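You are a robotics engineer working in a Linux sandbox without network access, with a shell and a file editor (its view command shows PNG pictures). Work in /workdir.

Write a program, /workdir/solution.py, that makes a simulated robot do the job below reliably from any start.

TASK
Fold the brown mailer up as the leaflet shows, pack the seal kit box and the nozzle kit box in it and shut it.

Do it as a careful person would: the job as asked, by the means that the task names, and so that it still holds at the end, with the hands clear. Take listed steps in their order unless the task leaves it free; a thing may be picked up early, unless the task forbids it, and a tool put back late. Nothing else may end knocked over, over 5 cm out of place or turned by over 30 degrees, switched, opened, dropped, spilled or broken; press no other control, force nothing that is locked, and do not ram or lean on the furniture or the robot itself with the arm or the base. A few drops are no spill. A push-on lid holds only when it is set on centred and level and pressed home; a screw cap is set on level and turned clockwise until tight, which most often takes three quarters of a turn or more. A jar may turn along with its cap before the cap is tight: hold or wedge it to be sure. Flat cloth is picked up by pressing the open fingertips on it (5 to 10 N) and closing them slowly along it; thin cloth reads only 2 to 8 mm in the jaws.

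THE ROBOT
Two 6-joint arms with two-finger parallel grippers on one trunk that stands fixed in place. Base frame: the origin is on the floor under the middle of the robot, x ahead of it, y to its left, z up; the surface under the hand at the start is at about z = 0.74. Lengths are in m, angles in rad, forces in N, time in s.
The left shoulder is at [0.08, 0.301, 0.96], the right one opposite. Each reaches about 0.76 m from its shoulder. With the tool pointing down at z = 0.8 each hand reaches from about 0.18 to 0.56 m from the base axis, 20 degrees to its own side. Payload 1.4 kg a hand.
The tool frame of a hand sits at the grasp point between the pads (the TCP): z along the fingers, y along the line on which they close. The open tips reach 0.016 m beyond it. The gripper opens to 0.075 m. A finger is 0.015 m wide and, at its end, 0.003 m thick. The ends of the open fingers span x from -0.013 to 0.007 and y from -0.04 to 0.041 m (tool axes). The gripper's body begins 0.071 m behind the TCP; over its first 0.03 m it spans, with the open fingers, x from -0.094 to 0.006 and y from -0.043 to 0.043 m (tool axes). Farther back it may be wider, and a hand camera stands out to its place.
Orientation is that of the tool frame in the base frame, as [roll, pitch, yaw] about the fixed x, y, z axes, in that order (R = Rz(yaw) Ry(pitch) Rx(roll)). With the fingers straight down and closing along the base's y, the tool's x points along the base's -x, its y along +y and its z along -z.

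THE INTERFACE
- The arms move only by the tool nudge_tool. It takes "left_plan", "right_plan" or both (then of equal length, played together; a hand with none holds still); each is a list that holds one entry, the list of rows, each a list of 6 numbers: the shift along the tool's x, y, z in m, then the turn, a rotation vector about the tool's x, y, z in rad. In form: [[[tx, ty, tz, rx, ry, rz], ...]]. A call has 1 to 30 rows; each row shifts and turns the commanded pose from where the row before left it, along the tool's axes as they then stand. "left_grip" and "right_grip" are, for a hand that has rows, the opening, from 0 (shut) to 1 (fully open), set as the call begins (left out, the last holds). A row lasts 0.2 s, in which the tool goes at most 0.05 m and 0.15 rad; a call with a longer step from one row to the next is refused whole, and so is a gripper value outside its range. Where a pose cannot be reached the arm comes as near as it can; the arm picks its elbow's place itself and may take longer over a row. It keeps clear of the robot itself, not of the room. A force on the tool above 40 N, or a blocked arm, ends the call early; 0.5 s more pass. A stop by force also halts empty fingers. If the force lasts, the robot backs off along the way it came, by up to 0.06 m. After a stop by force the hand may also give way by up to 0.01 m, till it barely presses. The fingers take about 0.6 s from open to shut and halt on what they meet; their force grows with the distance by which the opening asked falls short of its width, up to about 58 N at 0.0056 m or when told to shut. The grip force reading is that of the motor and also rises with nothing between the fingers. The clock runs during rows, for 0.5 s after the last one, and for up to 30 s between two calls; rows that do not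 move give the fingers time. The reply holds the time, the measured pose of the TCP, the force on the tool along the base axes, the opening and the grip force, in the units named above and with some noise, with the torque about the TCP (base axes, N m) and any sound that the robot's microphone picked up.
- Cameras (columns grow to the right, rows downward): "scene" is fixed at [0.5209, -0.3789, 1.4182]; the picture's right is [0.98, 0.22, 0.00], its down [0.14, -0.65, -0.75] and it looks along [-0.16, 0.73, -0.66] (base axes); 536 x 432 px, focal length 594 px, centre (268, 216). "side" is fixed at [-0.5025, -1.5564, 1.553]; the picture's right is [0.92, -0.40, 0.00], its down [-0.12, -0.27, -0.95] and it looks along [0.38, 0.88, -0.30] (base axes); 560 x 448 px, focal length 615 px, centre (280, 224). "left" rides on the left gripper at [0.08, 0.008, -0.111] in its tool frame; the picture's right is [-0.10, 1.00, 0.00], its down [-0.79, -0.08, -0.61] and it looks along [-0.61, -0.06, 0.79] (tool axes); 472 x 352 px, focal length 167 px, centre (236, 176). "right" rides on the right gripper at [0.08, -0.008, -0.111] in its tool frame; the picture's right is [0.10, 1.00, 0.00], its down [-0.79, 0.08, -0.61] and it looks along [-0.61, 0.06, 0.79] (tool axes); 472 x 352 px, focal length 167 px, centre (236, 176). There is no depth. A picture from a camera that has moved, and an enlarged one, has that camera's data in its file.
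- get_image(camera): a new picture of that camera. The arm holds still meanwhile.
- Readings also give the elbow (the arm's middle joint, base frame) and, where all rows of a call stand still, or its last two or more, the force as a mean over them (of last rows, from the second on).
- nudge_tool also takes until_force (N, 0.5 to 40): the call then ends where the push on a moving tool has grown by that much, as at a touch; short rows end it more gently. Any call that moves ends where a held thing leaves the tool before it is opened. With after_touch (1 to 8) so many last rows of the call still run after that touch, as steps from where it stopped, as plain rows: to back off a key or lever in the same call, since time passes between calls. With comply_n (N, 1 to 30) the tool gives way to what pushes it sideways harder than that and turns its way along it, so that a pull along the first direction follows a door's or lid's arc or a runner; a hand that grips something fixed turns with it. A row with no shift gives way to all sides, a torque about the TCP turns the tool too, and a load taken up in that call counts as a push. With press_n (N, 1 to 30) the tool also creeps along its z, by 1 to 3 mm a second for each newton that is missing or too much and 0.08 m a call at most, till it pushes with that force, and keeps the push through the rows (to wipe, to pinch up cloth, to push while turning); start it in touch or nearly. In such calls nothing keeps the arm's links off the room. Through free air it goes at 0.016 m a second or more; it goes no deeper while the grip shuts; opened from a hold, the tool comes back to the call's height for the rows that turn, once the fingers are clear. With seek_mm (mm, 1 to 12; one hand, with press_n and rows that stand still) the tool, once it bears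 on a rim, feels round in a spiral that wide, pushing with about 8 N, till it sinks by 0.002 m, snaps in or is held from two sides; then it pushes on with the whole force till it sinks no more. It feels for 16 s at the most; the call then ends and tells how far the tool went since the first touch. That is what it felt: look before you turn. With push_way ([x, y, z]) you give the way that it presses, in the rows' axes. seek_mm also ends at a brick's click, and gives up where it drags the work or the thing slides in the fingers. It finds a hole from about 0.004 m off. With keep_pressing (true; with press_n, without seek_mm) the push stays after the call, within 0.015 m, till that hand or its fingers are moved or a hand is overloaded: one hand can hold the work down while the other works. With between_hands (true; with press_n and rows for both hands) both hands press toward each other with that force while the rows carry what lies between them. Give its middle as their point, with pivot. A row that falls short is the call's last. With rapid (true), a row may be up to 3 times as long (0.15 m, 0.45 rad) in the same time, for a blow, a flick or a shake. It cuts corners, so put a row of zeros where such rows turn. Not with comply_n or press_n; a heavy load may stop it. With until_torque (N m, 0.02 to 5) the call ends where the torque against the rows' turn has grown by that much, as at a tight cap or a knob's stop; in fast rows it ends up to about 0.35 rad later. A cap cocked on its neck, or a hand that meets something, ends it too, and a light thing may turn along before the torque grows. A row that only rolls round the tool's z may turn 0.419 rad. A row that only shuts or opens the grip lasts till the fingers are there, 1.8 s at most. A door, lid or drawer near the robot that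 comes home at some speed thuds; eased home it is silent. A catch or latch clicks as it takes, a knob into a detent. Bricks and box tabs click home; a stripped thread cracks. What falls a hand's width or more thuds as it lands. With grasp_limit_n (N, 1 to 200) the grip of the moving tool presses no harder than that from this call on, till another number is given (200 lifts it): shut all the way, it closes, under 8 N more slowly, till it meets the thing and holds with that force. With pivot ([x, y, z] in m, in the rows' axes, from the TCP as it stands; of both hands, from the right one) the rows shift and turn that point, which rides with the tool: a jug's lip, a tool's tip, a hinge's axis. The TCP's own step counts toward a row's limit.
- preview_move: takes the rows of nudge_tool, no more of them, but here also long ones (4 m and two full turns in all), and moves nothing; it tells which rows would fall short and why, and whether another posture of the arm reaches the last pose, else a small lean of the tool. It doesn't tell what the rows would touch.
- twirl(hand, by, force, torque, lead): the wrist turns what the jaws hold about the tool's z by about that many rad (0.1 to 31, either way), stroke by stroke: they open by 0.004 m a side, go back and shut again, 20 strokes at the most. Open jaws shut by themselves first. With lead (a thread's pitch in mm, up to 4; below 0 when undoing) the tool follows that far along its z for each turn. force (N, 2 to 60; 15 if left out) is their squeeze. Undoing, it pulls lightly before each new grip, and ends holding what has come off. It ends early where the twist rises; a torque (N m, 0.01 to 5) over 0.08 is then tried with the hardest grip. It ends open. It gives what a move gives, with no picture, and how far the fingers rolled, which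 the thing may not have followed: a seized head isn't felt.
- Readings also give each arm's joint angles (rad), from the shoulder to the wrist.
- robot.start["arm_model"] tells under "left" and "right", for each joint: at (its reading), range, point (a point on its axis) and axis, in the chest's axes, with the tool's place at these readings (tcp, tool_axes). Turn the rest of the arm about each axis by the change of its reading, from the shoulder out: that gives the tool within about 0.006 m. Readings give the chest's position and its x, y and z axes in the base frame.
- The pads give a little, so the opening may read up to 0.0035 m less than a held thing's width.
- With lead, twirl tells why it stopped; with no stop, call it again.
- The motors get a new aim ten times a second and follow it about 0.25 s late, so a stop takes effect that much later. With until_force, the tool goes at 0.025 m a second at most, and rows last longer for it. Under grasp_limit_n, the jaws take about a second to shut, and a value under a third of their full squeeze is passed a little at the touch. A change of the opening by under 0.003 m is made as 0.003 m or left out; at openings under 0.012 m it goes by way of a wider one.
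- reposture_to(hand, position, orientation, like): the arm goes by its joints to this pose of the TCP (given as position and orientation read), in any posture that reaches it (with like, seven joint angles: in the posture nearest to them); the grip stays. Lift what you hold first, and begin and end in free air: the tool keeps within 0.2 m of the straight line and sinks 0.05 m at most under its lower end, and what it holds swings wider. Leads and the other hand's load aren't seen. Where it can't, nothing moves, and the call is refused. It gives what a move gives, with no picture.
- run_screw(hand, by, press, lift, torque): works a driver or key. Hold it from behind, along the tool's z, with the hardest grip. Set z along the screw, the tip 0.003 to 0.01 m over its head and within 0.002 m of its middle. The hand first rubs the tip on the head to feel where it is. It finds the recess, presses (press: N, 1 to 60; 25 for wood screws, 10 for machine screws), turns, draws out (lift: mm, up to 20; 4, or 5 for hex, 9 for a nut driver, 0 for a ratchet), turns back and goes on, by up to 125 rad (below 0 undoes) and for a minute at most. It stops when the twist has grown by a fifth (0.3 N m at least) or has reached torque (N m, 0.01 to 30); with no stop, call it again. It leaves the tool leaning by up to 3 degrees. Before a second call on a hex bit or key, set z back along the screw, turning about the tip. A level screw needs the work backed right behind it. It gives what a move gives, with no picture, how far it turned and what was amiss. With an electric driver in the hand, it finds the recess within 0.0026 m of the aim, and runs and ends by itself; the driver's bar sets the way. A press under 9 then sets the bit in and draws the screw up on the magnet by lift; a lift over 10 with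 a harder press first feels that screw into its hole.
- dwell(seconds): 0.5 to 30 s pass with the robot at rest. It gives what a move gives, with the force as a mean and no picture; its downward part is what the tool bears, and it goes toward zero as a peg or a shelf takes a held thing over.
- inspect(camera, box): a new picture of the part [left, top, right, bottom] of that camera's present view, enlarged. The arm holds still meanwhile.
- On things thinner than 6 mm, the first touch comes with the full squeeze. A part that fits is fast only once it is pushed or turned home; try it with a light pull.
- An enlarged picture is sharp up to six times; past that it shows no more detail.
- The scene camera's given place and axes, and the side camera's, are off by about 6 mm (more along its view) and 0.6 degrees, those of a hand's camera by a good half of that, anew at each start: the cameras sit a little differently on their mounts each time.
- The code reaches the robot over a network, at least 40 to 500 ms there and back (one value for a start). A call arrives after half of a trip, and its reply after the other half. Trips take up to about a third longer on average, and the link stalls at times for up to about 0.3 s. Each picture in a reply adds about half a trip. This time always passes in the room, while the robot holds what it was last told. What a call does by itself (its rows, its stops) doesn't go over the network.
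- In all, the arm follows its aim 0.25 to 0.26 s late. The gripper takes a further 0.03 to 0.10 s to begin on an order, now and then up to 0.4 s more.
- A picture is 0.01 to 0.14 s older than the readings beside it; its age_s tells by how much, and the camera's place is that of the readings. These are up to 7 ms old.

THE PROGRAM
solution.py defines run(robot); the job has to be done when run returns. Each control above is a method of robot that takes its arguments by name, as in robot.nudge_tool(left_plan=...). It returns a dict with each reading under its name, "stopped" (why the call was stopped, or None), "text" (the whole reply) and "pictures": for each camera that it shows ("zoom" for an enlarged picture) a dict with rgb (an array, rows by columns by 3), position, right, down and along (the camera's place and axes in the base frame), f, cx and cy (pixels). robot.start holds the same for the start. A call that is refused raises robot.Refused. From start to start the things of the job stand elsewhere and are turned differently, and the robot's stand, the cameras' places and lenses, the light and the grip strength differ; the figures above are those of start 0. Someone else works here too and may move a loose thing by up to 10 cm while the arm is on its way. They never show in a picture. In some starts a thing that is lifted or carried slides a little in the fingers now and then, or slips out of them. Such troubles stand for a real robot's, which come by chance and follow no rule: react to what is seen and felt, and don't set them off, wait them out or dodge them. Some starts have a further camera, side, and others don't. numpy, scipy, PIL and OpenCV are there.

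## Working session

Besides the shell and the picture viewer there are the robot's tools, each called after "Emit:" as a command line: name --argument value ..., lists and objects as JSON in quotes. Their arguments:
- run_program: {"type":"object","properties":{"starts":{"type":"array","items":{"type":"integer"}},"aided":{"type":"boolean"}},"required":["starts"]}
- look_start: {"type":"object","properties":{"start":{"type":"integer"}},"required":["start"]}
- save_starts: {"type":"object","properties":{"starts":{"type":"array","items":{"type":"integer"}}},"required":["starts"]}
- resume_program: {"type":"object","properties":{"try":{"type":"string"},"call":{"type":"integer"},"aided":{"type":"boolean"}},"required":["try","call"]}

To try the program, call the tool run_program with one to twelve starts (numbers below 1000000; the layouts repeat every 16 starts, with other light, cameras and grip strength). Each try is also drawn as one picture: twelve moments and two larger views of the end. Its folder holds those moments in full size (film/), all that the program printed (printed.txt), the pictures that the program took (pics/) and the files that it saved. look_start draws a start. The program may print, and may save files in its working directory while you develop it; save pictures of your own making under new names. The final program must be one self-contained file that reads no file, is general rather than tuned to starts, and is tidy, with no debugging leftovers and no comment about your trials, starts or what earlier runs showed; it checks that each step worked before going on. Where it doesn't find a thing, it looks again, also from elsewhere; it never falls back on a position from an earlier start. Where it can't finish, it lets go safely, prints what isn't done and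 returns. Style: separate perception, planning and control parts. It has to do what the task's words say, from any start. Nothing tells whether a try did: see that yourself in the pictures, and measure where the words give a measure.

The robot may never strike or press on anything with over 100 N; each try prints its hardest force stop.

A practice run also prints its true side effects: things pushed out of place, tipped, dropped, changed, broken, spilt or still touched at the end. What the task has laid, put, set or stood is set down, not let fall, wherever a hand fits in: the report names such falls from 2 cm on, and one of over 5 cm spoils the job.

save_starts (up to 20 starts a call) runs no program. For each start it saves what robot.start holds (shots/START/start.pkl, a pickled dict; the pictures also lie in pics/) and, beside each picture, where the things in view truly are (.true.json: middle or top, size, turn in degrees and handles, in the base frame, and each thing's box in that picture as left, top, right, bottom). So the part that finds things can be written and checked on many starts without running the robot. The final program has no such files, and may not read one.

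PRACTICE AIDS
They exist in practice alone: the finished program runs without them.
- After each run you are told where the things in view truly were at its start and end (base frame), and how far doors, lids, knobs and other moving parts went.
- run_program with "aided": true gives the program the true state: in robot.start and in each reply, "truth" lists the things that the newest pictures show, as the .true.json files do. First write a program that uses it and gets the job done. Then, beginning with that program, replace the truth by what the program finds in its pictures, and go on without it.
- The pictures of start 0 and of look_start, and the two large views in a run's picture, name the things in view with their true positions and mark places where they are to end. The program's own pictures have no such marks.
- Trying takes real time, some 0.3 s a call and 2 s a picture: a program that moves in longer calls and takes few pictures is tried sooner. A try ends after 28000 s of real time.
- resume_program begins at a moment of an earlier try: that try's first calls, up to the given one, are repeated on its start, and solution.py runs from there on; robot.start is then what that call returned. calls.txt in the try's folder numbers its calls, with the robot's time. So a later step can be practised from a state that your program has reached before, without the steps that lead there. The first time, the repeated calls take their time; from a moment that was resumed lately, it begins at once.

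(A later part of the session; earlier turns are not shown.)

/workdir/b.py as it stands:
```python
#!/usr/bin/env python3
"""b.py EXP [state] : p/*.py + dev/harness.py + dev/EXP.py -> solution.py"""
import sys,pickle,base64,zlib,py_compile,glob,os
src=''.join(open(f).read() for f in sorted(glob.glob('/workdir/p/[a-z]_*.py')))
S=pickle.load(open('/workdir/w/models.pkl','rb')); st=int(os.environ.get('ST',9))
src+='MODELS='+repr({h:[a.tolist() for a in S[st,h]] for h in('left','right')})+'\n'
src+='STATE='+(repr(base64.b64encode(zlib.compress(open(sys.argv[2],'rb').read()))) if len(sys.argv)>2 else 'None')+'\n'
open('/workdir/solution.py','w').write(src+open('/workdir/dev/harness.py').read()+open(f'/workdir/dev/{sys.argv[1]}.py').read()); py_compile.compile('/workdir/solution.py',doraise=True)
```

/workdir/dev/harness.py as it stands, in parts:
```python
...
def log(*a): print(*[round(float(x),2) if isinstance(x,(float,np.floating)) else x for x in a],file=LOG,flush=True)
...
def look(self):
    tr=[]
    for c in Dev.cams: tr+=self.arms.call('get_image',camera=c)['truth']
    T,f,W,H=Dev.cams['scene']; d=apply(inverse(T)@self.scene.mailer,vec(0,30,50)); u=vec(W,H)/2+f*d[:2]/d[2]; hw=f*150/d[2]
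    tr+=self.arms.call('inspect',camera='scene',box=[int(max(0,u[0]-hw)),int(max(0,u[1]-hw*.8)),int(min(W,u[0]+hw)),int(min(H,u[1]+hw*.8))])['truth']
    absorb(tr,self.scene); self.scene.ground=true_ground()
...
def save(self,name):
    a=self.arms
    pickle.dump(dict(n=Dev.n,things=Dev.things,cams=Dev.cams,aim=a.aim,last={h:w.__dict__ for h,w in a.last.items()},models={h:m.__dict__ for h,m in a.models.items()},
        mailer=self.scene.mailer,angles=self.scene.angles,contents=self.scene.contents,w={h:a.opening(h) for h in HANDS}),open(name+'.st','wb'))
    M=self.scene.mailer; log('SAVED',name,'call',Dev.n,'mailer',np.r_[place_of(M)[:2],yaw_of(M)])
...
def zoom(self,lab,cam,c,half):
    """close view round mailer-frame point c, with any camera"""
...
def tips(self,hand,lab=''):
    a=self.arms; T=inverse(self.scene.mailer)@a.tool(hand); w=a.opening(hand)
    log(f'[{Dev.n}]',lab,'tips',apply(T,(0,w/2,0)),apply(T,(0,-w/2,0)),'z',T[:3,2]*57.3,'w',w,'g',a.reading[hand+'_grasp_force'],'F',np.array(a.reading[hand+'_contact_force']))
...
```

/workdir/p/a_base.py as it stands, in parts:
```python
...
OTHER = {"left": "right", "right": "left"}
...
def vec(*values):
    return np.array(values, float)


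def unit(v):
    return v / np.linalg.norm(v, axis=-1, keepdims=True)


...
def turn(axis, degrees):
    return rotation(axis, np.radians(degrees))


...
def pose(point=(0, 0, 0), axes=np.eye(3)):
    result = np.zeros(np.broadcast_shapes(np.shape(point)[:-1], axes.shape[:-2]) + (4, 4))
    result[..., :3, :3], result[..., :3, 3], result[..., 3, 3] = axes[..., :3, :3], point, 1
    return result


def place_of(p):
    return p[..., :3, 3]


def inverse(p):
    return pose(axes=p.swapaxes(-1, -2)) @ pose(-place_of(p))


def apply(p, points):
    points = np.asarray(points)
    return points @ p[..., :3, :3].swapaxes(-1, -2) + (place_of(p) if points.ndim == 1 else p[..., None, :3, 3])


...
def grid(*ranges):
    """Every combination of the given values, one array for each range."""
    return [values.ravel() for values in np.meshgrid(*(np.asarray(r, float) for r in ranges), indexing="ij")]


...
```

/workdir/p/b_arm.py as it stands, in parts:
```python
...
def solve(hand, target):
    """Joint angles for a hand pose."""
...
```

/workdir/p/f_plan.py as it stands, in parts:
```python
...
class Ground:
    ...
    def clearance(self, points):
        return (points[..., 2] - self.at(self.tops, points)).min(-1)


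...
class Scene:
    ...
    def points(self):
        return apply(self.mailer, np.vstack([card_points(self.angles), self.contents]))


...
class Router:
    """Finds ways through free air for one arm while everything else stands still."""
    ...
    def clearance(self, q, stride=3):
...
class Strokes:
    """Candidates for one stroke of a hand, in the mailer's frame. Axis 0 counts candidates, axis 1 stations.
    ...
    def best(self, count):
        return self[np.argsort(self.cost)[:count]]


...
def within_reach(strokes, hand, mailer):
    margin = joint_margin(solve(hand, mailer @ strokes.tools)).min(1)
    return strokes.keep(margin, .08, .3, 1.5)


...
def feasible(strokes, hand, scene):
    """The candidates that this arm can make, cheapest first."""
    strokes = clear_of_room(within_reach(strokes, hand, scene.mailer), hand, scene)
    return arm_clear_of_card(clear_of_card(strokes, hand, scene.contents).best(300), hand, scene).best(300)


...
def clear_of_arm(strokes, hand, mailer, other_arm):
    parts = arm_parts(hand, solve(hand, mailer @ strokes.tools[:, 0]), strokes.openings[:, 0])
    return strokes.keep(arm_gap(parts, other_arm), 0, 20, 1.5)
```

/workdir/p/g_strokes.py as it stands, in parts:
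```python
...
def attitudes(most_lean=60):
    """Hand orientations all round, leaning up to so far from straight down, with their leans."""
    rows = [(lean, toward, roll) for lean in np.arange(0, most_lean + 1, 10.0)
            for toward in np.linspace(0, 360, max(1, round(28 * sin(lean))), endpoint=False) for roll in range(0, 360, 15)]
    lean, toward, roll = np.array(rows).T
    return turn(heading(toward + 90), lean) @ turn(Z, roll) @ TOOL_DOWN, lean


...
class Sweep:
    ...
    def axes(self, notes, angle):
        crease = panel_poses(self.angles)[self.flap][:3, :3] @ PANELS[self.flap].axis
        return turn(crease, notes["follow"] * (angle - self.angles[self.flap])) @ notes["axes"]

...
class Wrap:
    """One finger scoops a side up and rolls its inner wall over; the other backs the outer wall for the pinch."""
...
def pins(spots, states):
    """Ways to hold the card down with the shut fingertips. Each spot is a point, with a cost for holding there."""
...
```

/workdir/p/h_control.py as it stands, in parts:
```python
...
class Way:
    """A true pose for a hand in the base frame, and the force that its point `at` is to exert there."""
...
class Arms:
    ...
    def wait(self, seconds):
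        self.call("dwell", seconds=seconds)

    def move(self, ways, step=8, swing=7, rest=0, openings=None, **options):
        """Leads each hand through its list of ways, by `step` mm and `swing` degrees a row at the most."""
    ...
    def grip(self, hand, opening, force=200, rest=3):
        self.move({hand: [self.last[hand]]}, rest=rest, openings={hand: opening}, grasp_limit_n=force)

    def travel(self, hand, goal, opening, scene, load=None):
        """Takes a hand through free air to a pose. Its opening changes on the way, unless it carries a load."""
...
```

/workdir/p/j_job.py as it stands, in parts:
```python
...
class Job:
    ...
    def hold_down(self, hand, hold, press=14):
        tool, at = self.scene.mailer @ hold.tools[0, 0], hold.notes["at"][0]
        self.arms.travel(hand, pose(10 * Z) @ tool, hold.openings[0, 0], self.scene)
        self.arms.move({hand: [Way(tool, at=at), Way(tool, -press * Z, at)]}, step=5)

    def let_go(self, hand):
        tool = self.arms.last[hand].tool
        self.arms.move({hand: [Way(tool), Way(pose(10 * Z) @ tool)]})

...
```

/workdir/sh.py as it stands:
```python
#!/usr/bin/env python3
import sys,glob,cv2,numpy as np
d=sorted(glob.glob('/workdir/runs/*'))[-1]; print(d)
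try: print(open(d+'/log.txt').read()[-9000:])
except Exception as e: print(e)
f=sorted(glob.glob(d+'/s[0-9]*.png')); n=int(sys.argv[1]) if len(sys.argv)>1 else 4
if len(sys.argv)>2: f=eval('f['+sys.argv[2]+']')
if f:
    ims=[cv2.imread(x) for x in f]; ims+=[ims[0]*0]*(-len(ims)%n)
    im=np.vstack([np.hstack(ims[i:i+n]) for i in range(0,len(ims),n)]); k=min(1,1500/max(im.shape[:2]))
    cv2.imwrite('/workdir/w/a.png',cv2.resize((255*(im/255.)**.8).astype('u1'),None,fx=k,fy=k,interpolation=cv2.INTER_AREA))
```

View /workdir/w/a.png

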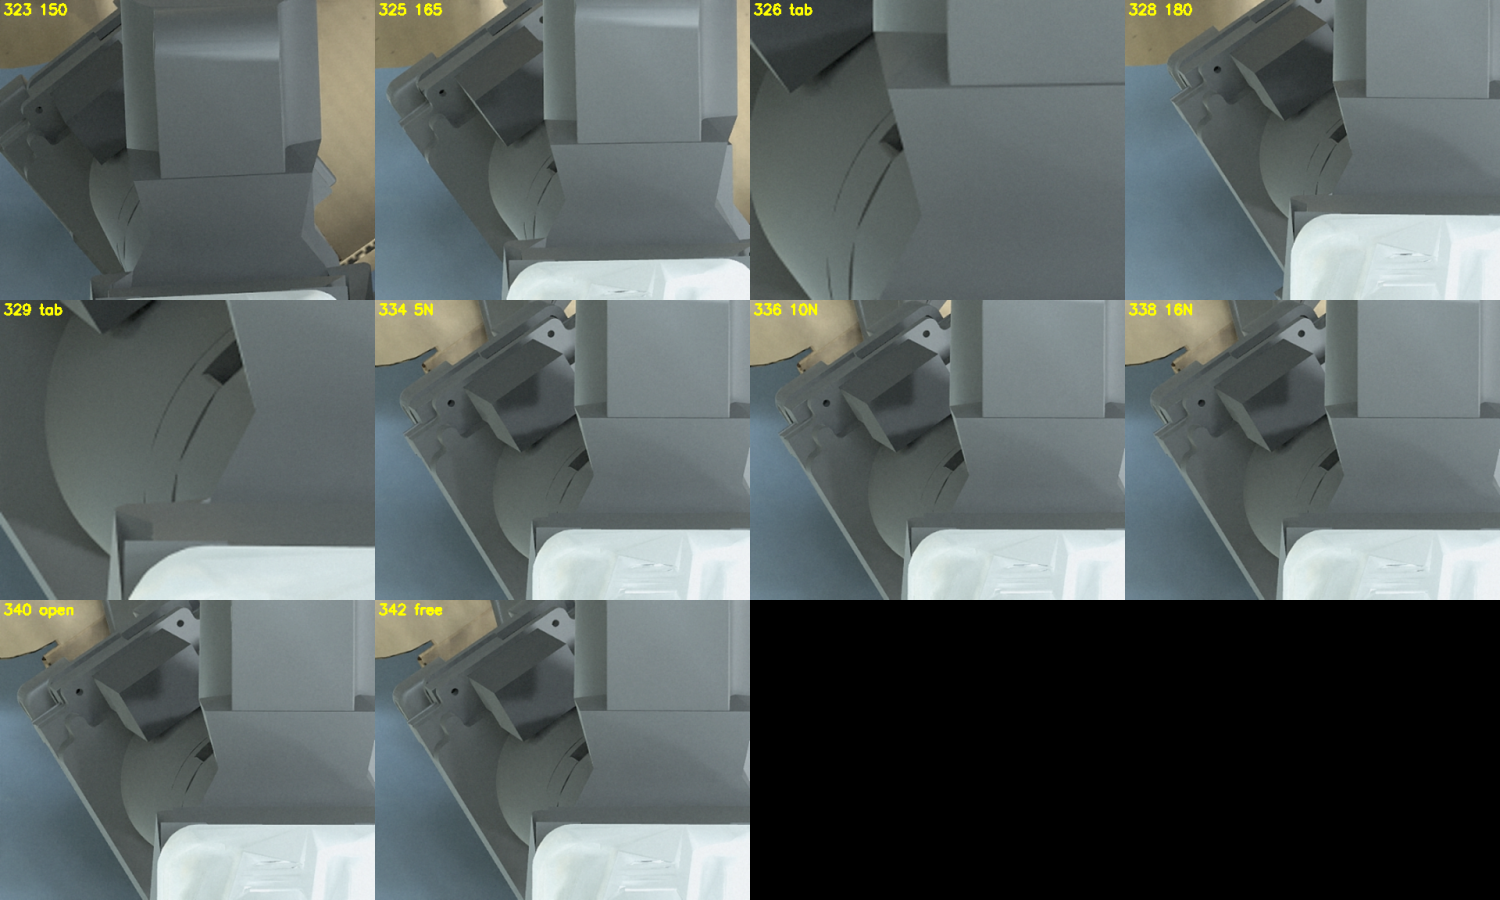

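```bash
cd /workdir && cat >> dev/harness.py <<'E'
def peek(self,hand,target,places):
    """move hand so that its camera is at one of the places (mailer frame) and sees target"""
    a=self.arms; axes,lean=attitudes(60); mount=a.models[hand].mount
    p,w=(v.astype(int) for v in grid(range(len(places)),range(len(axes))))
    cam=vec(*places)[p]; tools=pose(cam-apply(axes[w],place_of(mount)),axes[w])
    d=unit(((vec(*target)-cam)[:,None]@(tools@mount)[:,:3,:3])[:,0]); ok=(d[:,2]>.8)&(d[:,1]<.12)
    s=Strokes(tools[:,None],75,[self.scene.angles],p*.3+(1-d[:,2]))[ok]; s=within_reach(s,hand,self.scene.mailer)
    r=Router(hand,75.,self.scene,a.points(OTHER[hand])); c=r.clearance(solve(hand,self.scene.mailer@s.tools[:,0])); s=s[c>16].best(1)
    log('peek',ok.sum(),(c>16).sum(),place_of(s.tools[0,0]@mount))
    a.travel(hand,self.scene.mailer@s.tools[0,0],75,self.scene)
Job.peek=peek
E
cat > dev/e11.py <<'E'
def main(j):
    arms,mailer,wrap=j.arms,j.scene.mailer,Wrap('left',dict(j.scene.angles)); notes={'y':np.array(0.),'flip':np.array(-1.),'pitch':np.array(-40.)}
    j.peek('right',(-80,0,3),[(x,y,z) for z in(90,110,130,150) for x in(60,90,120) for y in(0,-30,30)])
    def see(l): j.zoom(l,'right',(-76,0,6),24); j.tips('left')
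    j.zoom('all','right',(-70,0,30),80)
    for f in(165,170,173,176,180):
        tool,w=wrap.tool(notes,(90,f,(180-f)*.4,None)); arms.move({'left':[Way(mailer@tool)]},openings={'left':w},rest=1); see(str(f))
    arms.grip('left',0,25); see('pinch'); j.zoom('all','right',(-70,0,30),80); j.save('pinch')
    for f in(10,5,3,1.5):
        arms.grip('left',0,f,rest=6); see(f'{f}N')
E
./b.py e11 runs/052_start9/f150.st && ./dry.py | tail -22
```

```text
peek 9936 5 [120.   0. 130.]
SAVED pinch call 338 mailer [408.9 -22.8 -93.2]
took 2.38
```

Emit:
resume_program --try "runs/052_start9" --call 322 --aided true

```text
start 9: the program ran to its end; ended at 719 s after 24 calls; force stops 0; side effects: spares mailer left side is still touched; spares mailer left inner is still touched; picture: runs/053_start9/film.png
truly, at the start (base frame, m): brown mailer middle [0.389, -0.088, 0.741], turned -99.0 degrees; seal kit box middle [0.572, 0.161, 0.75], turned -174.0 degrees; brown mailer inside top [0.393, -0.089, 0.743], turned -99.0 degrees; nozzle kit box middle [0.255, -0.316, 0.75], turned -52.0 degrees; brown mailer right wall top middle [0.365, -0.241, 0.741], turned to -0.0 degrees (shut 90.0, open 0.0); brown mailer right inner wall middle [0.36, -0.275, 0.741], turned to -0.0 degrees (shut 90.0, open 0.0); brown mailer right front ear middle [0.292, -0.182, 0.741], turned to -0.0 degrees (shut 90.0, open 0.0); brown mailer right outer wall middle [0.371, -0.207, 0.741], turned to -0.0 degrees (shut 90.0, open 0.0); brown mailer right back ear middle [0.453, -0.207, 0.741], turned to 0.0 degrees (shut 90.0, open 0.0); brown mailer front wall middle [0.308, -0.075, 0.741], turned to 0.0 degrees (shut 90.0, open 0.0); inlet valve middle [0.182,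 -0.37, 0.753], turned -135.0 degrees; inlet valve middle [0.224, -0.412, 0.753], turned -110.0 degrees; brown mailer back wall middle [0.471, -0.101, 0.741], turned to -0.0 degrees (shut 90.0, open 0.0); inlet valve middle [0.267, -0.455, 0.753], turned -85.0 degrees; brown mailer right lid wing middle [0.536, -0.213, 0.741], turned to 0.0 degrees (shut 90.0, open 0.0); brown mailer left front ear middle [0.325, 0.031, 0.741], turned to -0.0 degrees (shut 90.0, open 0.0)
truly, at the end (base frame, m): brown mailer middle [0.406, -0.029, 0.742], turned -93.0 degrees; seal kit box middle [0.574, 0.17, 0.75], turned 176.0 degrees; brown mailer inside top [0.41, -0.03, 0.743], turned -93.0 degrees; nozzle kit box middle [0.255, -0.316, 0.75], turned -52.0 degrees; brown mailer left inner wall middle [0.411, 0.052, 0.776], turned to 109.3 degrees (shut 90.0, open 0.0); brown mailer left outer wall middle [0.411, 0.059, 0.773], turned to 89.8 degrees (shut 90.0, open 0.0); brown mailer left wall top middle [0.411, 0.056, 0.806], turned to 69.4 degrees (shut 90.0, open 0.0); brown mailer left back ear middle [0.444, 0.054, 0.775], turned to 89.5 degrees (shut 90.0, open 0.0); brown mailer front wall middle [0.35, -0.026, 0.772], turned to 81.3 degrees (shut 90.0, open 0.0); brown mailer left front ear middle [0.377, 0.058, 0.775], turned to 89.5 degrees (shut 90.0, open 0.0); brown mailer left lid wing middle [0.476, 0.067, 0.853], turned to 0.1 degrees (shut 90.0, open 0.0); brown mailer right front ear middle [0.367, -0.111, 0.775], turned to 92.1 degrees (shut 90.0, open 0.0); brown mailer back wall middle [0.462, -0.033, 0.773], turned to 81.5 degrees (shut 90.0, open 0.0); brown mailer lid middle [0.471, -0.033, 0.854], turned to 3.8 degrees (shut 90.0, open 0.0); brown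 mailer right back ear middle [0.434, -0.115, 0.775], turned to 92.9 degrees (shut 90.0, open 0.0); brown mailer right outer wall middle [0.399, -0.146, 0.754], turned to 23.5 degrees (shut 90.0, open 0.0)
truly, parts that move: brown mailer right wall top turns from 90 (shut) to 0 (open) degrees: -0 at the start, -0 to 1.2 on the way, 1.1 at the end; brown mailer right inner wall turns from 90 (shut) to 0 (open) degrees: -0 at the start, -0 to 0.1 on the way, 0.1 at the end; brown mailer right front ear turns from 90 (shut) to 0 (open) degrees: -0 at the start, -0 to 92.1 on the way, 92.1 at the end; brown mailer right outer wall turns from 90 (shut) to 0 (open) degrees: -0 at the start, -0 to 24.3 on the way, 23.5 at the end; brown mailer right back ear turns from 90 (shut) to 0 (open) degrees: 0 at the start, 0 to 92.9 on the way, 92.9 at the end; brown mailer front wall turns from 90 (shut) to 0 (open) degrees: 0 at the start, 0 to 81.3 on the way, 81.3 at the end; brown mailer back wall turns from 90 (shut) to 0 (open) degrees: -0 at the start, -0 to 82 on the way, 81.5 at the end; brown mailer right lid wing turns from 90 (shut) to 0 (open) degrees: 0 at the start, 0 to 0.2 on the way, 0.2 at the end
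```

```bash
cd /workdir && ./sh.py 4 | sed -E 's/ (lid|rbe|rfe|tuck|rt|ro)=[-0-9.]*//g' | cut -c1-200
```

```text
/workdir/runs/053_start9
peek 9936 6 [120.   0.  90.]
       li=68.7 lo=90.2 lt=78.7 lbe=93.6 lfe=94.2 front=81.1 back=81.5
       li=84.3 lo=89.5 lt=79.2 lbe=90.9 lfe=90.8 front=81.2 back=81.5
[327]  tips [-83.1  11.4  31.9] [-63.4  11.4  34.5] z [  5.6  38.6 -42. ] w 19.9 g 1.9 F [-0.9  1.2  2.4]
       li=89.1 lo=89.1 lt=79.6 lbe=89.3 lfe=89.3 front=81.2 back=81.5
[329]  tips [-81.8  10.   31.8] [-65.6  10.1  33.4] z [  4.1  38.6 -42.2] w 16.3 g 2.2 F [-0.9  0.9  1.6]
       li=89.6 lo=89.1 lt=79.3 lbe=89.3 lfe=89.3 front=81.3 back=81.5
[331]  tips [-81.7  10.   32. ] [-65.9  10.   33.3] z [  3.4  38.4 -42.4] w 15.8 g 7.7 F [-0.2 -0.2  3.7]
       li=91.8 lo=89.1 lt=77.9 lbe=89.3 front=81.3 lfe=89.3 back=81.5
[333]  tips [-82.6   9.8  32.2] [-67.7   9.9  33.3] z [  2.8  38.4 -42.4] w 14.9 g 17.4 F [-0.7  0.6  3.9]
       li=105.4 lo=89.6 lt=70.2 lbe=89.4 front=81.3 lfe=89.4 back=81.5
[335]  tips [-81.2   9.6  33.2] [-70.1   9.7  33.7] z [  1.4  38.4 -42.5] w 11.1 g 13.1 F [0.3 0.8 1.8]
       li=108.7 lo=89.8 lt=69.7 lbe=89.5 front=81.3 lfe=89.5 back=81.5
[337]  tips [-81.6   9.6  33.2] [-72.1   9.6  33.5] z [  1.2  38.5 -42.5] w 9.5 g 22.0 F [-0.2  0.7  1.8]
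       li=108.8 lo=89.8 lt=69.7 lbe=89.5 front=81.3 lfe=89.5 back=81.5
SAVED pinch call 338 mailer [408.9 -22.8 -93.2]
       li=109.1 lo=89.8 lt=69.5 lbe=89.5 front=81.3 lfe=89.5 back=81.5
[340]  tips [-82.2   9.9  33.1] [-72.6   9.9  33.3] z [  1.1  38.4 -42.5] w 9.6 g 11.9 F [-0.5  0.2  2.1]
       li=109.2 lo=89.8 lt=69.4 lbe=89.5 front=81.3 lfe=89.5 back=81.5
[342]  tips [-81.9   9.7  33.1] [-72.2   9.7  33.3] z [  1.   38.4 -42.5] w 9.7 g 6.3 F [-0.4  0.9  2.1]
       li=109.3 lo=89.8 lt=69.4 lbe=89.5 front=81.3 lfe=89.5 back=81.5
[344]  tips [-81.9   9.7  33.1] [-72.2   9.7  33.3] z [  1.   38.4 -42.5] w 9.7 g 6.2 F [ 0.4 -0.2  2.1]
       li=109.3 lo=89.8 lt=69.4 lbe=89.5 front=81.3 lfe=89.5 back=81.5
[346]  tips [-82.1   9.9  33.1] [-72.4   9.9  33.4] z [  1.   38.5 -42.4] w 9.7 g 5.8 F [0.1 0.1 3.6]
took 30.1
```

View /workdir/w/a.png

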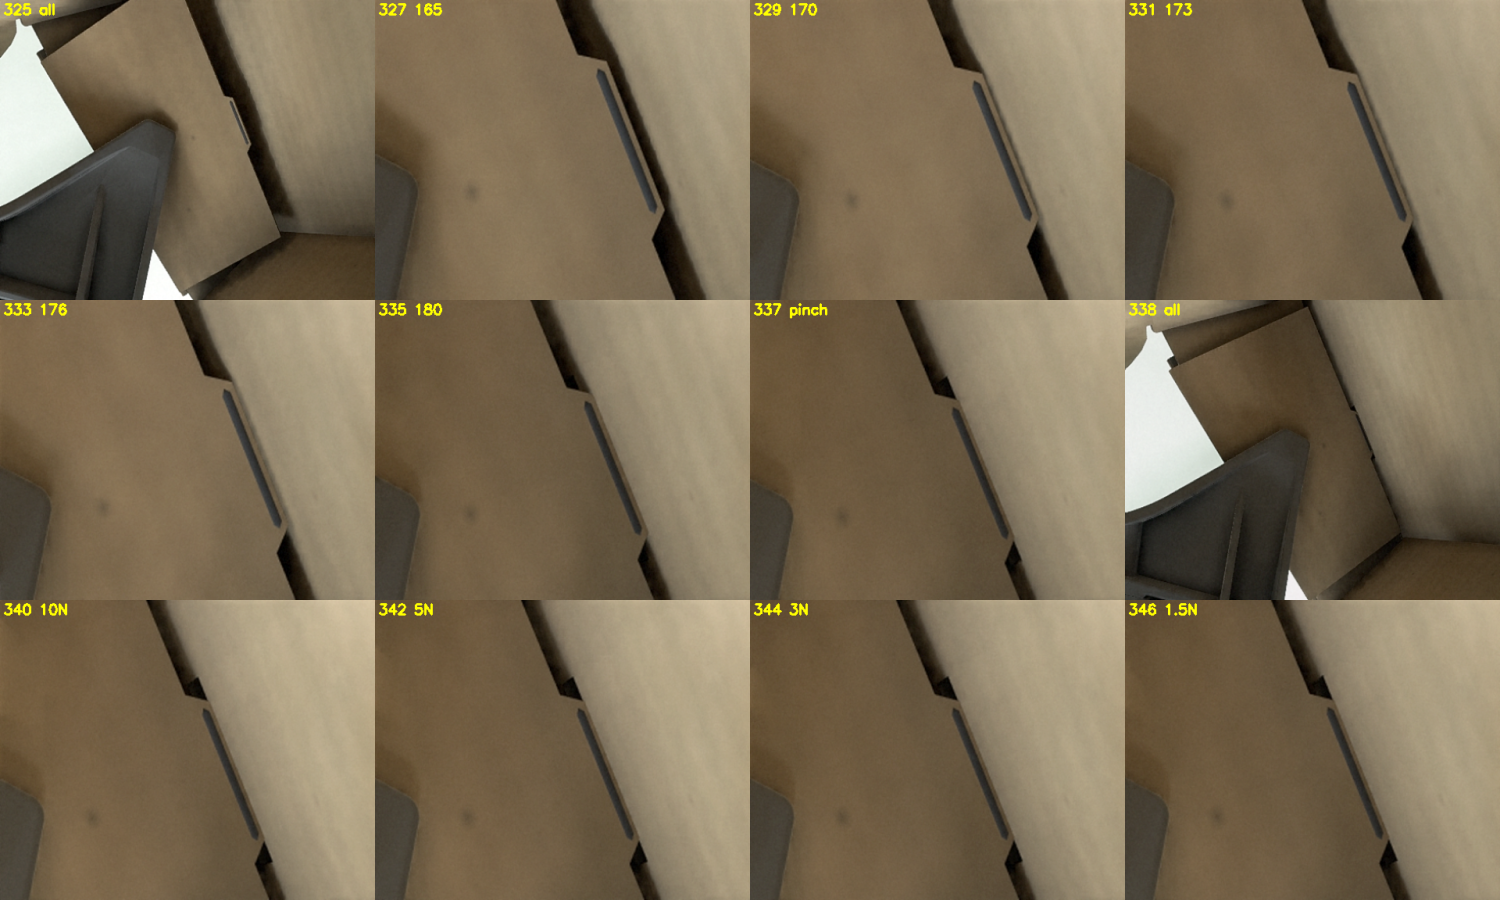

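```bash
cd /workdir
cat > dev/e12.py <<'E'
def main(j):
    arms,mailer=j.arms,j.scene.mailer
    def see(l): j.zoom(l,'right',(-76,0,6),30); j.tips('left')
    T=inverse(mailer)@arms.last['left'].tool; c=vec(-89.5,0,65)
    arms.move({'left':[Way(mailer@T,-10*Z)]},rest=2,grasp_limit_n=25); see('down')
    for a in(5,10,15,20):
        arms.move({'left':[Way(mailer@pose(c)@turn(Y,a)@pose(-c)@T,-10*Z)]},rest=2,swing=2.5); see(str(a))
    arms.move({'left':[Way(mailer@T,-8*Z)]},rest=2,swing=2.5); see('back')
    arms.move({'left':[Way(mailer@T)]},rest=2)
    arms.grip('left',25); see('open')
E
./b.py e12 runs/053_start9/pinch.st && ./dry.py | tail -3
```

```text
took 0.24
```

Emit:
resume_program --try "runs/053_start9" --call 338 --aided true

```text
start 9: the program ran to its end; ended at 725 s after 15 calls; force stops 0; side effects: none; picture: runs/054_start9/film.png
truly, at the start (base frame, m): brown mailer middle [0.389, -0.088, 0.741], turned -99.0 degrees; seal kit box middle [0.572, 0.161, 0.75], turned -174.0 degrees; brown mailer inside top [0.393, -0.089, 0.743], turned -99.0 degrees; nozzle kit box middle [0.255, -0.316, 0.75], turned -52.0 degrees; brown mailer right wall top middle [0.365, -0.241, 0.741], turned to -0.0 degrees (shut 90.0, open 0.0); brown mailer right inner wall middle [0.36, -0.275, 0.741], turned to -0.0 degrees (shut 90.0, open 0.0); brown mailer right front ear middle [0.292, -0.182, 0.741], turned to -0.0 degrees (shut 90.0, open 0.0); brown mailer right outer wall middle [0.371, -0.207, 0.741], turned to -0.0 degrees (shut 90.0, open 0.0); brown mailer right back ear middle [0.453, -0.207, 0.741], turned to 0.0 degrees (shut 90.0, open 0.0); brown mailer front wall middle [0.308, -0.075, 0.741], turned to 0.0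 degrees (shut 90.0, open 0.0); inlet valve middle [0.182, -0.37, 0.753], turned -135.0 degrees; inlet valve middle [0.224, -0.412, 0.753], turned -110.0 degrees; brown mailer back wall middle [0.471, -0.101, 0.741], turned to -0.0 degrees (shut 90.0, open 0.0); inlet valve middle [0.267, -0.455, 0.753], turned -85.0 degrees; brown mailer right lid wing middle [0.536, -0.213, 0.741], turned to 0.0 degrees (shut 90.0, open 0.0); brown mailer left front ear middle [0.325, 0.031, 0.741], turned to -0.0 degrees (shut 90.0, open 0.0)
truly, at the end (base frame, m): brown mailer middle [0.407, -0.03, 0.741], turned -93.0 degrees; seal kit box middle [0.574, 0.17, 0.75], turned 176.0 degrees; brown mailer inside top [0.411, -0.03, 0.743], turned -93.0 degrees; nozzle kit box middle [0.255, -0.316, 0.75], turned -52.0 degrees; brown mailer left outer wall middle [0.412, 0.058, 0.773], turned to 89.8 degrees (shut 90.0, open 0.0); brown mailer left inner wall middle [0.412, 0.051, 0.776], turned to 109.0 degrees (shut 90.0, open 0.0); brown mailer left wall top middle [0.412, 0.055, 0.806], turned to 69.6 degrees (shut 90.0, open 0.0); brown mailer left front ear middle [0.379, 0.057, 0.775], turned to 89.5 degrees (shut 90.0, open 0.0); brown mailer front wall middle [0.352, -0.027, 0.772], turned to 81.7 degrees (shut 90.0, open 0.0); brown mailer left back ear middle [0.446, 0.053, 0.774], turned to 89.5 degrees (shut 90.0, open 0.0); brown mailer right front ear middle [0.369, -0.112, 0.775], turned to 92.1 degrees (shut 90.0, open 0.0); brown mailer left lid wing middle [0.477, 0.066, 0.854], turned to 0.1 degrees (shut 90.0, open 0.0); brown mailer back wall middle [0.463, -0.033, 0.773], turned to 81.8 degrees (shut 90.0, open 0.0); brown mailer lid middle [0.472, -0.034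, 0.854], turned to 3.8 degrees (shut 90.0, open 0.0); brown mailer right back ear middle [0.436, -0.116, 0.774], turned to 92.9 degrees (shut 90.0, open 0.0); brown mailer right outer wall middle [0.401, -0.148, 0.754], turned to 22.9 degrees (shut 90.0, open 0.0)
truly, parts that move: brown mailer right wall top turns from 90 (shut) to 0 (open) degrees: -0 at the start, -0 to 1.1 on the way, 0.8 at the end; brown mailer right inner wall turns from 90 (shut) to 0 (open) degrees: -0 at the start, -0 to -0 on the way, -0 at the end; brown mailer right front ear turns from 90 (shut) to 0 (open) degrees: -0 at the start, -0 to 92.1 on the way, 92.1 at the end; brown mailer right outer wall turns from 90 (shut) to 0 (open) degrees: -0 at the start, -0 to 24.2 on the way, 22.9 at the end; brown mailer right back ear turns from 90 (shut) to 0 (open) degrees: 0 at the start, 0 to 92.9 on the way, 92.9 at the end; brown mailer front wall turns from 90 (shut) to 0 (open) degrees: 0 at the start, 0 to 81.7 on the way, 81.7 at the end; brown mailer back wall turns from 90 (shut) to 0 (open) degrees: -0 at the start, -0 to 81.8 on the way, 81.8 at the end; brown mailer right lid wing turns from 90 (shut) to 0 (open) degrees: 0 at the start, 0 to 0 on the way, 0 at the end
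```

```bash
cd /workdir && ./sh.py 4 | sed -E 's/ (lid|rbe|rfe|tuck|rt|ro)=[-0-9.]*//g' | cut -c1-200
```

```text
/workdir/runs/054_start9
       li=109.1 lo=89.8 lt=69.6 front=81.3 lfe=89.5 back=81.5
[340]  tips [-82.    7.4  31.1] [-72.5   7.4  31.3] z [  1.2  38.  -42.8] w 9.5 g 21.3 F [ 0.3  0.5 11.5]
       li=107.8 lo=90.4 lt=72.3 front=81.4 lfe=90.0 back=81.5
[342]  tips [-82.2   7.1  30.9] [-73.2   7.2  30.6] z [ -1.7  37.8 -43. ] w 9.0 g 23.3 F [-1.7  2.7 11.8]
       li=105.1 lo=90.4 lt=75.1 front=81.4 lfe=90.1 back=81.6
[344]  tips [-83.5   7.7  30.9] [-73.6   7.9  30.1] z [ -4.2  37.6 -43. ] w 10.0 g 28.0 F [-3.3  4.9 13. ]
       li=102.9 lo=90.4 lt=77.4 lfe=90.1 front=81.5 back=81.6
[346]  tips [-82.2   9.3  31.2] [-70.8   9.6  29.7] z [ -6.7  37.6 -42.7] w 11.5 g 28.8 F [-2.7  3.7 13.2]
       li=101.7 lo=90.4 lt=78.6 lfe=90.1 front=81.7 back=81.8
[348]  tips [-84.5  10.1  31.6] [-69.9  10.6  28.5] z [-10.3  37.6 -42. ] w 14.9 g 23.9 F [-0.7  1.3 12.5]
       li=107.1 lo=89.8 lt=73.0 front=81.7 lfe=89.5 back=81.8
[350]  tips [-81.4  11.3  29.6] [-72.5  11.4  29.8] z [  0.6  38.5 -42.5] w 8.9 g 20.1 F [ 0.1 -1.9  8.9]
       lo=89.8 li=109.0 lt=69.6 lfe=89.5 front=81.7 back=81.8
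[353]  tips [-93.6   6.1  27.9] [-68.7   6.3  28. ] z [ -0.1  37.7 -43.1] w 24.9 g 0.0 F [ 0.6 -0.1 -0.8]
took 17.44
```

View /workdir/w/a.png

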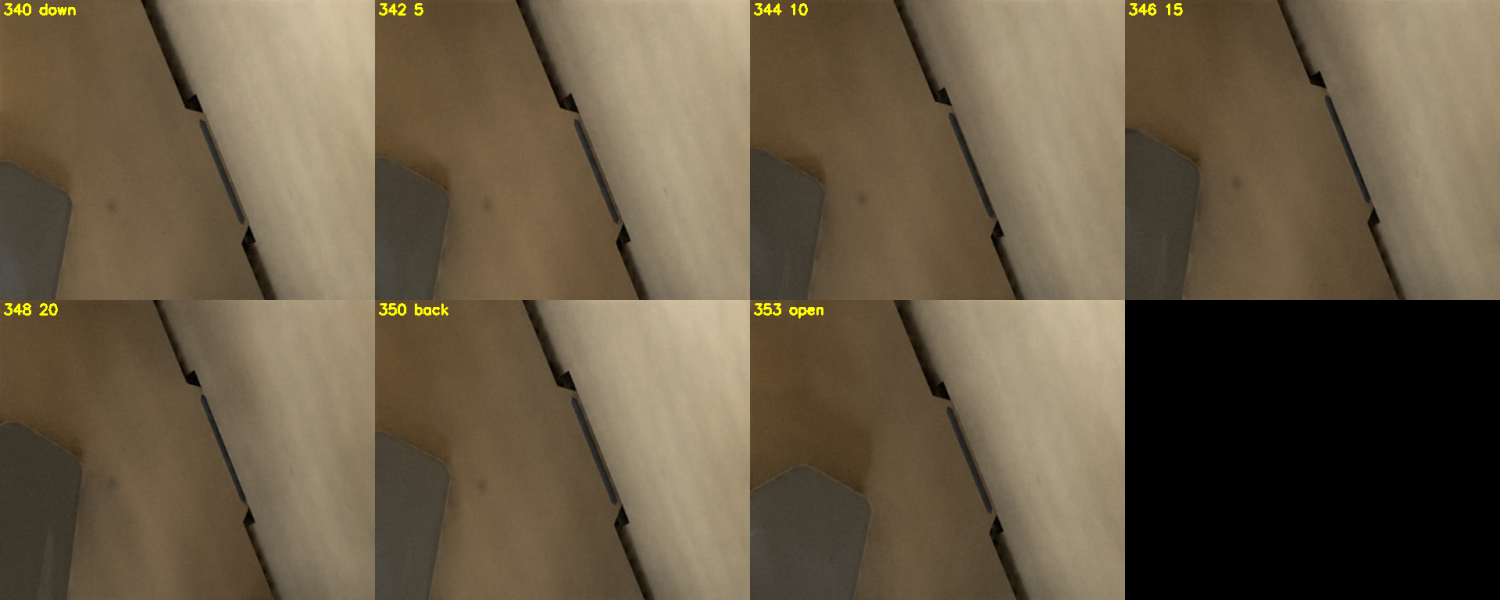

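```bash
cd /workdir && cat > dev/e12.py <<'E'
def main(j):
    arms,mailer=j.arms,j.scene.mailer
    def see(l): j.zoom(l,'right',(-76,0,34),60); j.tips('left')
    T=inverse(mailer)@arms.last['left'].tool; c=vec(-89.5,0,65)
    arms.move({'left':[Way(mailer@T,-10*Z)]},rest=2,grasp_limit_n=25)
    R=pose(c)@turn(Y,14)@pose(-c)@T
    arms.move({'left':[Way(mailer@R,-10*Z)]},rest=2,swing=2.5); see('14')
    arms.move({'left':[Way(arms.tool('left'))]},rest=2)
    arms.grip('left',34); see('open')
    j.scene.angles.update({'left top':75,'left inner':105})
    arms.move({'left':[Way(arms.last['left'].tool@pose(-70*Z))]}); j.look(); mailer=j.scene.mailer; j.save('caught')
    holds=pins([(-82.5,y,67.5,abs(y)/50) for y in(0,-10,10)],[j.scene.angles]); holds.cost+=2*(1-abs(holds.tools[:,0,0,0]))
    hold=clear_of_arm(feasible(holds,'left',j.scene),'left',mailer,arms.points('right')).best(1); log(hold.tools[0,0]*[100,100,100,1])
    for f in(5,10,15,22):
        if f==5: j.hold_down('left',hold,f)
        else: arms.move({'left':[replace(arms.last['left'],force=-f*Z)]},rest=3)
        see(f'{f}N')
    arms.wait(5); see('5s')
    j.let_go('left'); see('free'); j.save('locked')
E
./b.py e12 runs/053_start9/pinch.st && ./dry.py | tail -7
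```

```text
SAVED caught call 348 mailer [408.9 -22.8 -93.2]
 [ -0.  100.   -0.   -0. ]
 [-34.2  -0.  -94.   69.6]
 [  0.    0.    0.    1. ]]
SAVED locked call 364 mailer [408.9 -22.8 -93.2]
took 1.16
```

Emit:
resume_program --try "runs/053_start9" --call 338 --aided true

```text
start 9: the program ran to its end; ended at 745 s after 26 calls; force stops 0; side effects: spares mailer right dust is still touched; spares mailer right side is still touched; spares mailer left side is still touched; spares mailer left roll is still touched; spares mailer left inner is still touched; spares mailer lid is still touched; picture: runs/055_start9/film.png
truly, at the start (base frame, m): brown mailer middle [0.389, -0.088, 0.741], turned -99.0 degrees; seal kit box middle [0.572, 0.161, 0.75], turned -174.0 degrees; brown mailer inside top [0.393, -0.089, 0.743], turned -99.0 degrees; nozzle kit box middle [0.255, -0.316, 0.75], turned -52.0 degrees; brown mailer right wall top middle [0.365, -0.241, 0.741], turned to -0.0 degrees (shut 90.0, open 0.0); brown mailer right inner wall middle [0.36, -0.275, 0.741], turned to -0.0 degrees (shut 90.0, open 0.0); brown mailer right front ear middle [0.292, -0.182, 0.741], turned to -0.0 degrees (shut 90.0, open 0.0); brown mailer right outer wall middle [0.371, -0.207, 0.741], turned to -0.0 degrees (shut 90.0, open 0.0); brown mailer right back ear middle [0.453, -0.207, 0.741], turned to 0.0 degrees (shut 90.0, open 0.0); brown mailer front wall middle [0.308, -0.075, 0.741], turned to 0.0 degrees (shut 90.0, open 0.0); inlet valve middle [0.182, -0.37, 0.753], turned -135.0 degrees; inlet valve middle [0.224, -0.412, 0.753], turned -110.0 degrees; brown mailer back wall middle [0.471, -0.101, 0.741], turned to -0.0 degrees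 (shut 90.0, open 0.0); inlet valve middle [0.267, -0.455, 0.753], turned -85.0 degrees; brown mailer right lid wing middle [0.536, -0.213, 0.741], turned to 0.0 degrees (shut 90.0, open 0.0); brown mailer left front ear middle [0.325, 0.031, 0.741], turned to -0.0 degrees (shut 90.0, open 0.0)
truly, at the end (base frame, m): brown mailer middle [0.373, 0.009, 0.772], turned -145.0 degrees; seal kit box middle [0.574, 0.17, 0.75], turned 176.0 degrees; brown mailer inside top [0.375, 0.006, 0.774], turned -145.0 degrees; nozzle kit box middle [0.255, -0.316, 0.75], turned -52.0 degrees; brown mailer left wall top middle [0.429, 0.064, 0.844], turned to 54.2 degrees (shut 90.0, open 0.0); brown mailer left inner wall middle [0.431, 0.059, 0.816], turned to 121.9 degrees (shut 90.0, open 0.0); brown mailer left outer wall middle [0.438, 0.063, 0.812], turned to 90.4 degrees (shut 90.0, open 0.0); brown mailer right front ear middle [0.28, -0.008, 0.788], turned to 92.7 degrees (shut 90.0, open 0.0); brown mailer left front ear middle [0.417, 0.088, 0.806], turned to 90.0 degrees (shut 90.0, open 0.0); brown mailer right back ear middle [0.318, -0.062, 0.802], turned to 97.9 degrees (shut 90.0, open 0.0); brown mailer left back ear middle [0.454, 0.033, 0.82], turned to 90.0 degrees (shut 90.0, open 0.0); brown mailer right outer wall middle [0.274, -0.058, 0.766], turned to 14.2 degrees (shut 90.0, open 0.0); brown mailer front wall middle [0.336, 0.058, 0.791], turned to 82.0 degrees (shut 90.0, open 0.0); brown mailer right wall top middle [0.245, -0.076, 0.771], turned to 0.4 degrees (shut 90.0, open 0.0); brown mailer back wall middle [0.397, -0.034, 0.813], turned to 80.7 degrees (shut 90.0, open 0.0); brown mailer left lid wing middle [0.473, 0.016, 0.904], turned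 to -2.8 degrees (shut 90.0, open 0.0)
truly, parts that move: brown mailer right wall top turns from 90 (shut) to 0 (open) degrees: -0 at the start, -0 to 0.6 on the way, 0.4 at the end; brown mailer right inner wall turns from 90 (shut) to 0 (open) degrees: -0 at the start, -0 to -0 on the way, -0 at the end; brown mailer right front ear turns from 90 (shut) to 0 (open) degrees: -0 at the start, -0 to 99.2 on the way, 92.7 at the end; brown mailer right outer wall turns from 90 (shut) to 0 (open) degrees: -0 at the start, -0 to 23.5 on the way, 14.2 at the end; brown mailer right back ear turns from 90 (shut) to 0 (open) degrees: 0 at the start, 0 to 104.1 on the way, 97.9 at the end; brown mailer front wall turns from 90 (shut) to 0 (open) degrees: 0 at the start, 0 to 82 on the way, 82 at the end; brown mailer back wall turns from 90 (shut) to 0 (open) degrees: -0 at the start, -0 to 81.6 on the way, 80.7 at the end; brown mailer right lid wing turns from 90 (shut) to 0 (open) degrees: 0 at the start, 0 to 0 on the way, 0 at the end
```

```bash
cd /workdir && ./sh.py 4 | sed -E 's/ (lid|rbe|rfe|tuck|rt|ro)=[-0-9.]*//g' | cut -c1-200
```

```text
/workdir/runs/055_start9
       li=103.0 lo=90.4 lt=77.2 lbe=90.1 lfe=90.1 front=81.5 back=81.6
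[341]  tips [-84.9   8.1  31.6] [-73.    8.5  29.9] z [ -7.1  37.6 -42.6] w 12.0 g 24.8 F [-0.5  2.2 12.3]
       li=92.6 lo=88.5 lt=64.8 lbe=89.1 lfe=89.1 front=81.5 back=81.6
[344]  tips [-88.9  13.1  37.4] [-55.7  14.2  33.8] z [ -5.9  38.3 -42.2] w 33.4 g 0.1 F [-0.6 -1.1  1.7]
SAVED caught call 348 mailer [374.7 -16.4 -86.1]
[[-94.    0.   34.2 -76.9]
 [ -0.  100.   -0.   10. ]
 [-34.2  -0.  -94.   69.6]
 [  0.    0.    0.    1. ]]
       lt=31.4 li=130.0 lo=90.4 front=81.9 lfe=90.0 lbe=89.9 lw=-2.5 back=81.2
[354]  tips [-44.2  65.8  97. ] [-38.6  40.3  94.9] z [ 26.9  10.1 -49.6] w 26.2 g 56.9 F [ 3.4 -5.9  3.5]
       lt=36.2 li=128.5 lo=90.4 lfe=90.0 front=81.9 lbe=89.9 lw=-2.0 back=81.2
[356]  tips [-48.2  65.4  83.4] [-43.5  40.1  81.3] z [ 26.2   9.  -50.1] w 25.8 g 56.6 F [ 4.2 -4.9  5. ]
       lt=43.0 li=126.1 lo=90.4 lfe=90.0 lbe=90.0 front=82.0 lw=-1.4 back=81.2
[358]  tips [-61.1  62.1  68.4] [-57.7  39.5  66.2] z [ 23.2   8.5 -51.7] w 22.9 g 56.4 F [ 6.5 -1.7  4.2]
       lt=51.2 li=123.7 lo=90.5 lfe=90.0 lbe=90.0 front=82.0 back=81.2 lw=-2.0
[360]  tips [-74.   51.2  53. ] [-71.3  31.5  51.7] z [ 20.8   6.4 -53. ] w 19.9 g 56.9 F [ 6.9 -3.   5.4]
       lt=54.9 li=122.4 lo=90.5 lfe=90.0 lbe=90.0 front=82.0 back=80.8 lw=-2.0
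[362]  tips [-74.3  50.9  52.3] [-71.7  31.8  51. ] z [ 20.8   6.4 -53. ] w 19.3 g 57.6 F [ 7.4 -2.7  5.4]
   ! 363 the right forearm leant on something, up to 5 N
       lt=54.2 li=121.8 lo=90.4 lfe=90.0 lbe=90.0 front=82.0 back=80.7 lw=-2.8
[364]  tips [-73.6  66.9  84.1] [-71.2  49.8  81.9] z [ 21.    9.8 -52.4] w 17.5 g 56.7 F [ 7.2 -0.6 -3. ]
SAVED locked call 364 mailer [374.7 -16.4 -86.1]
took 44.82
```

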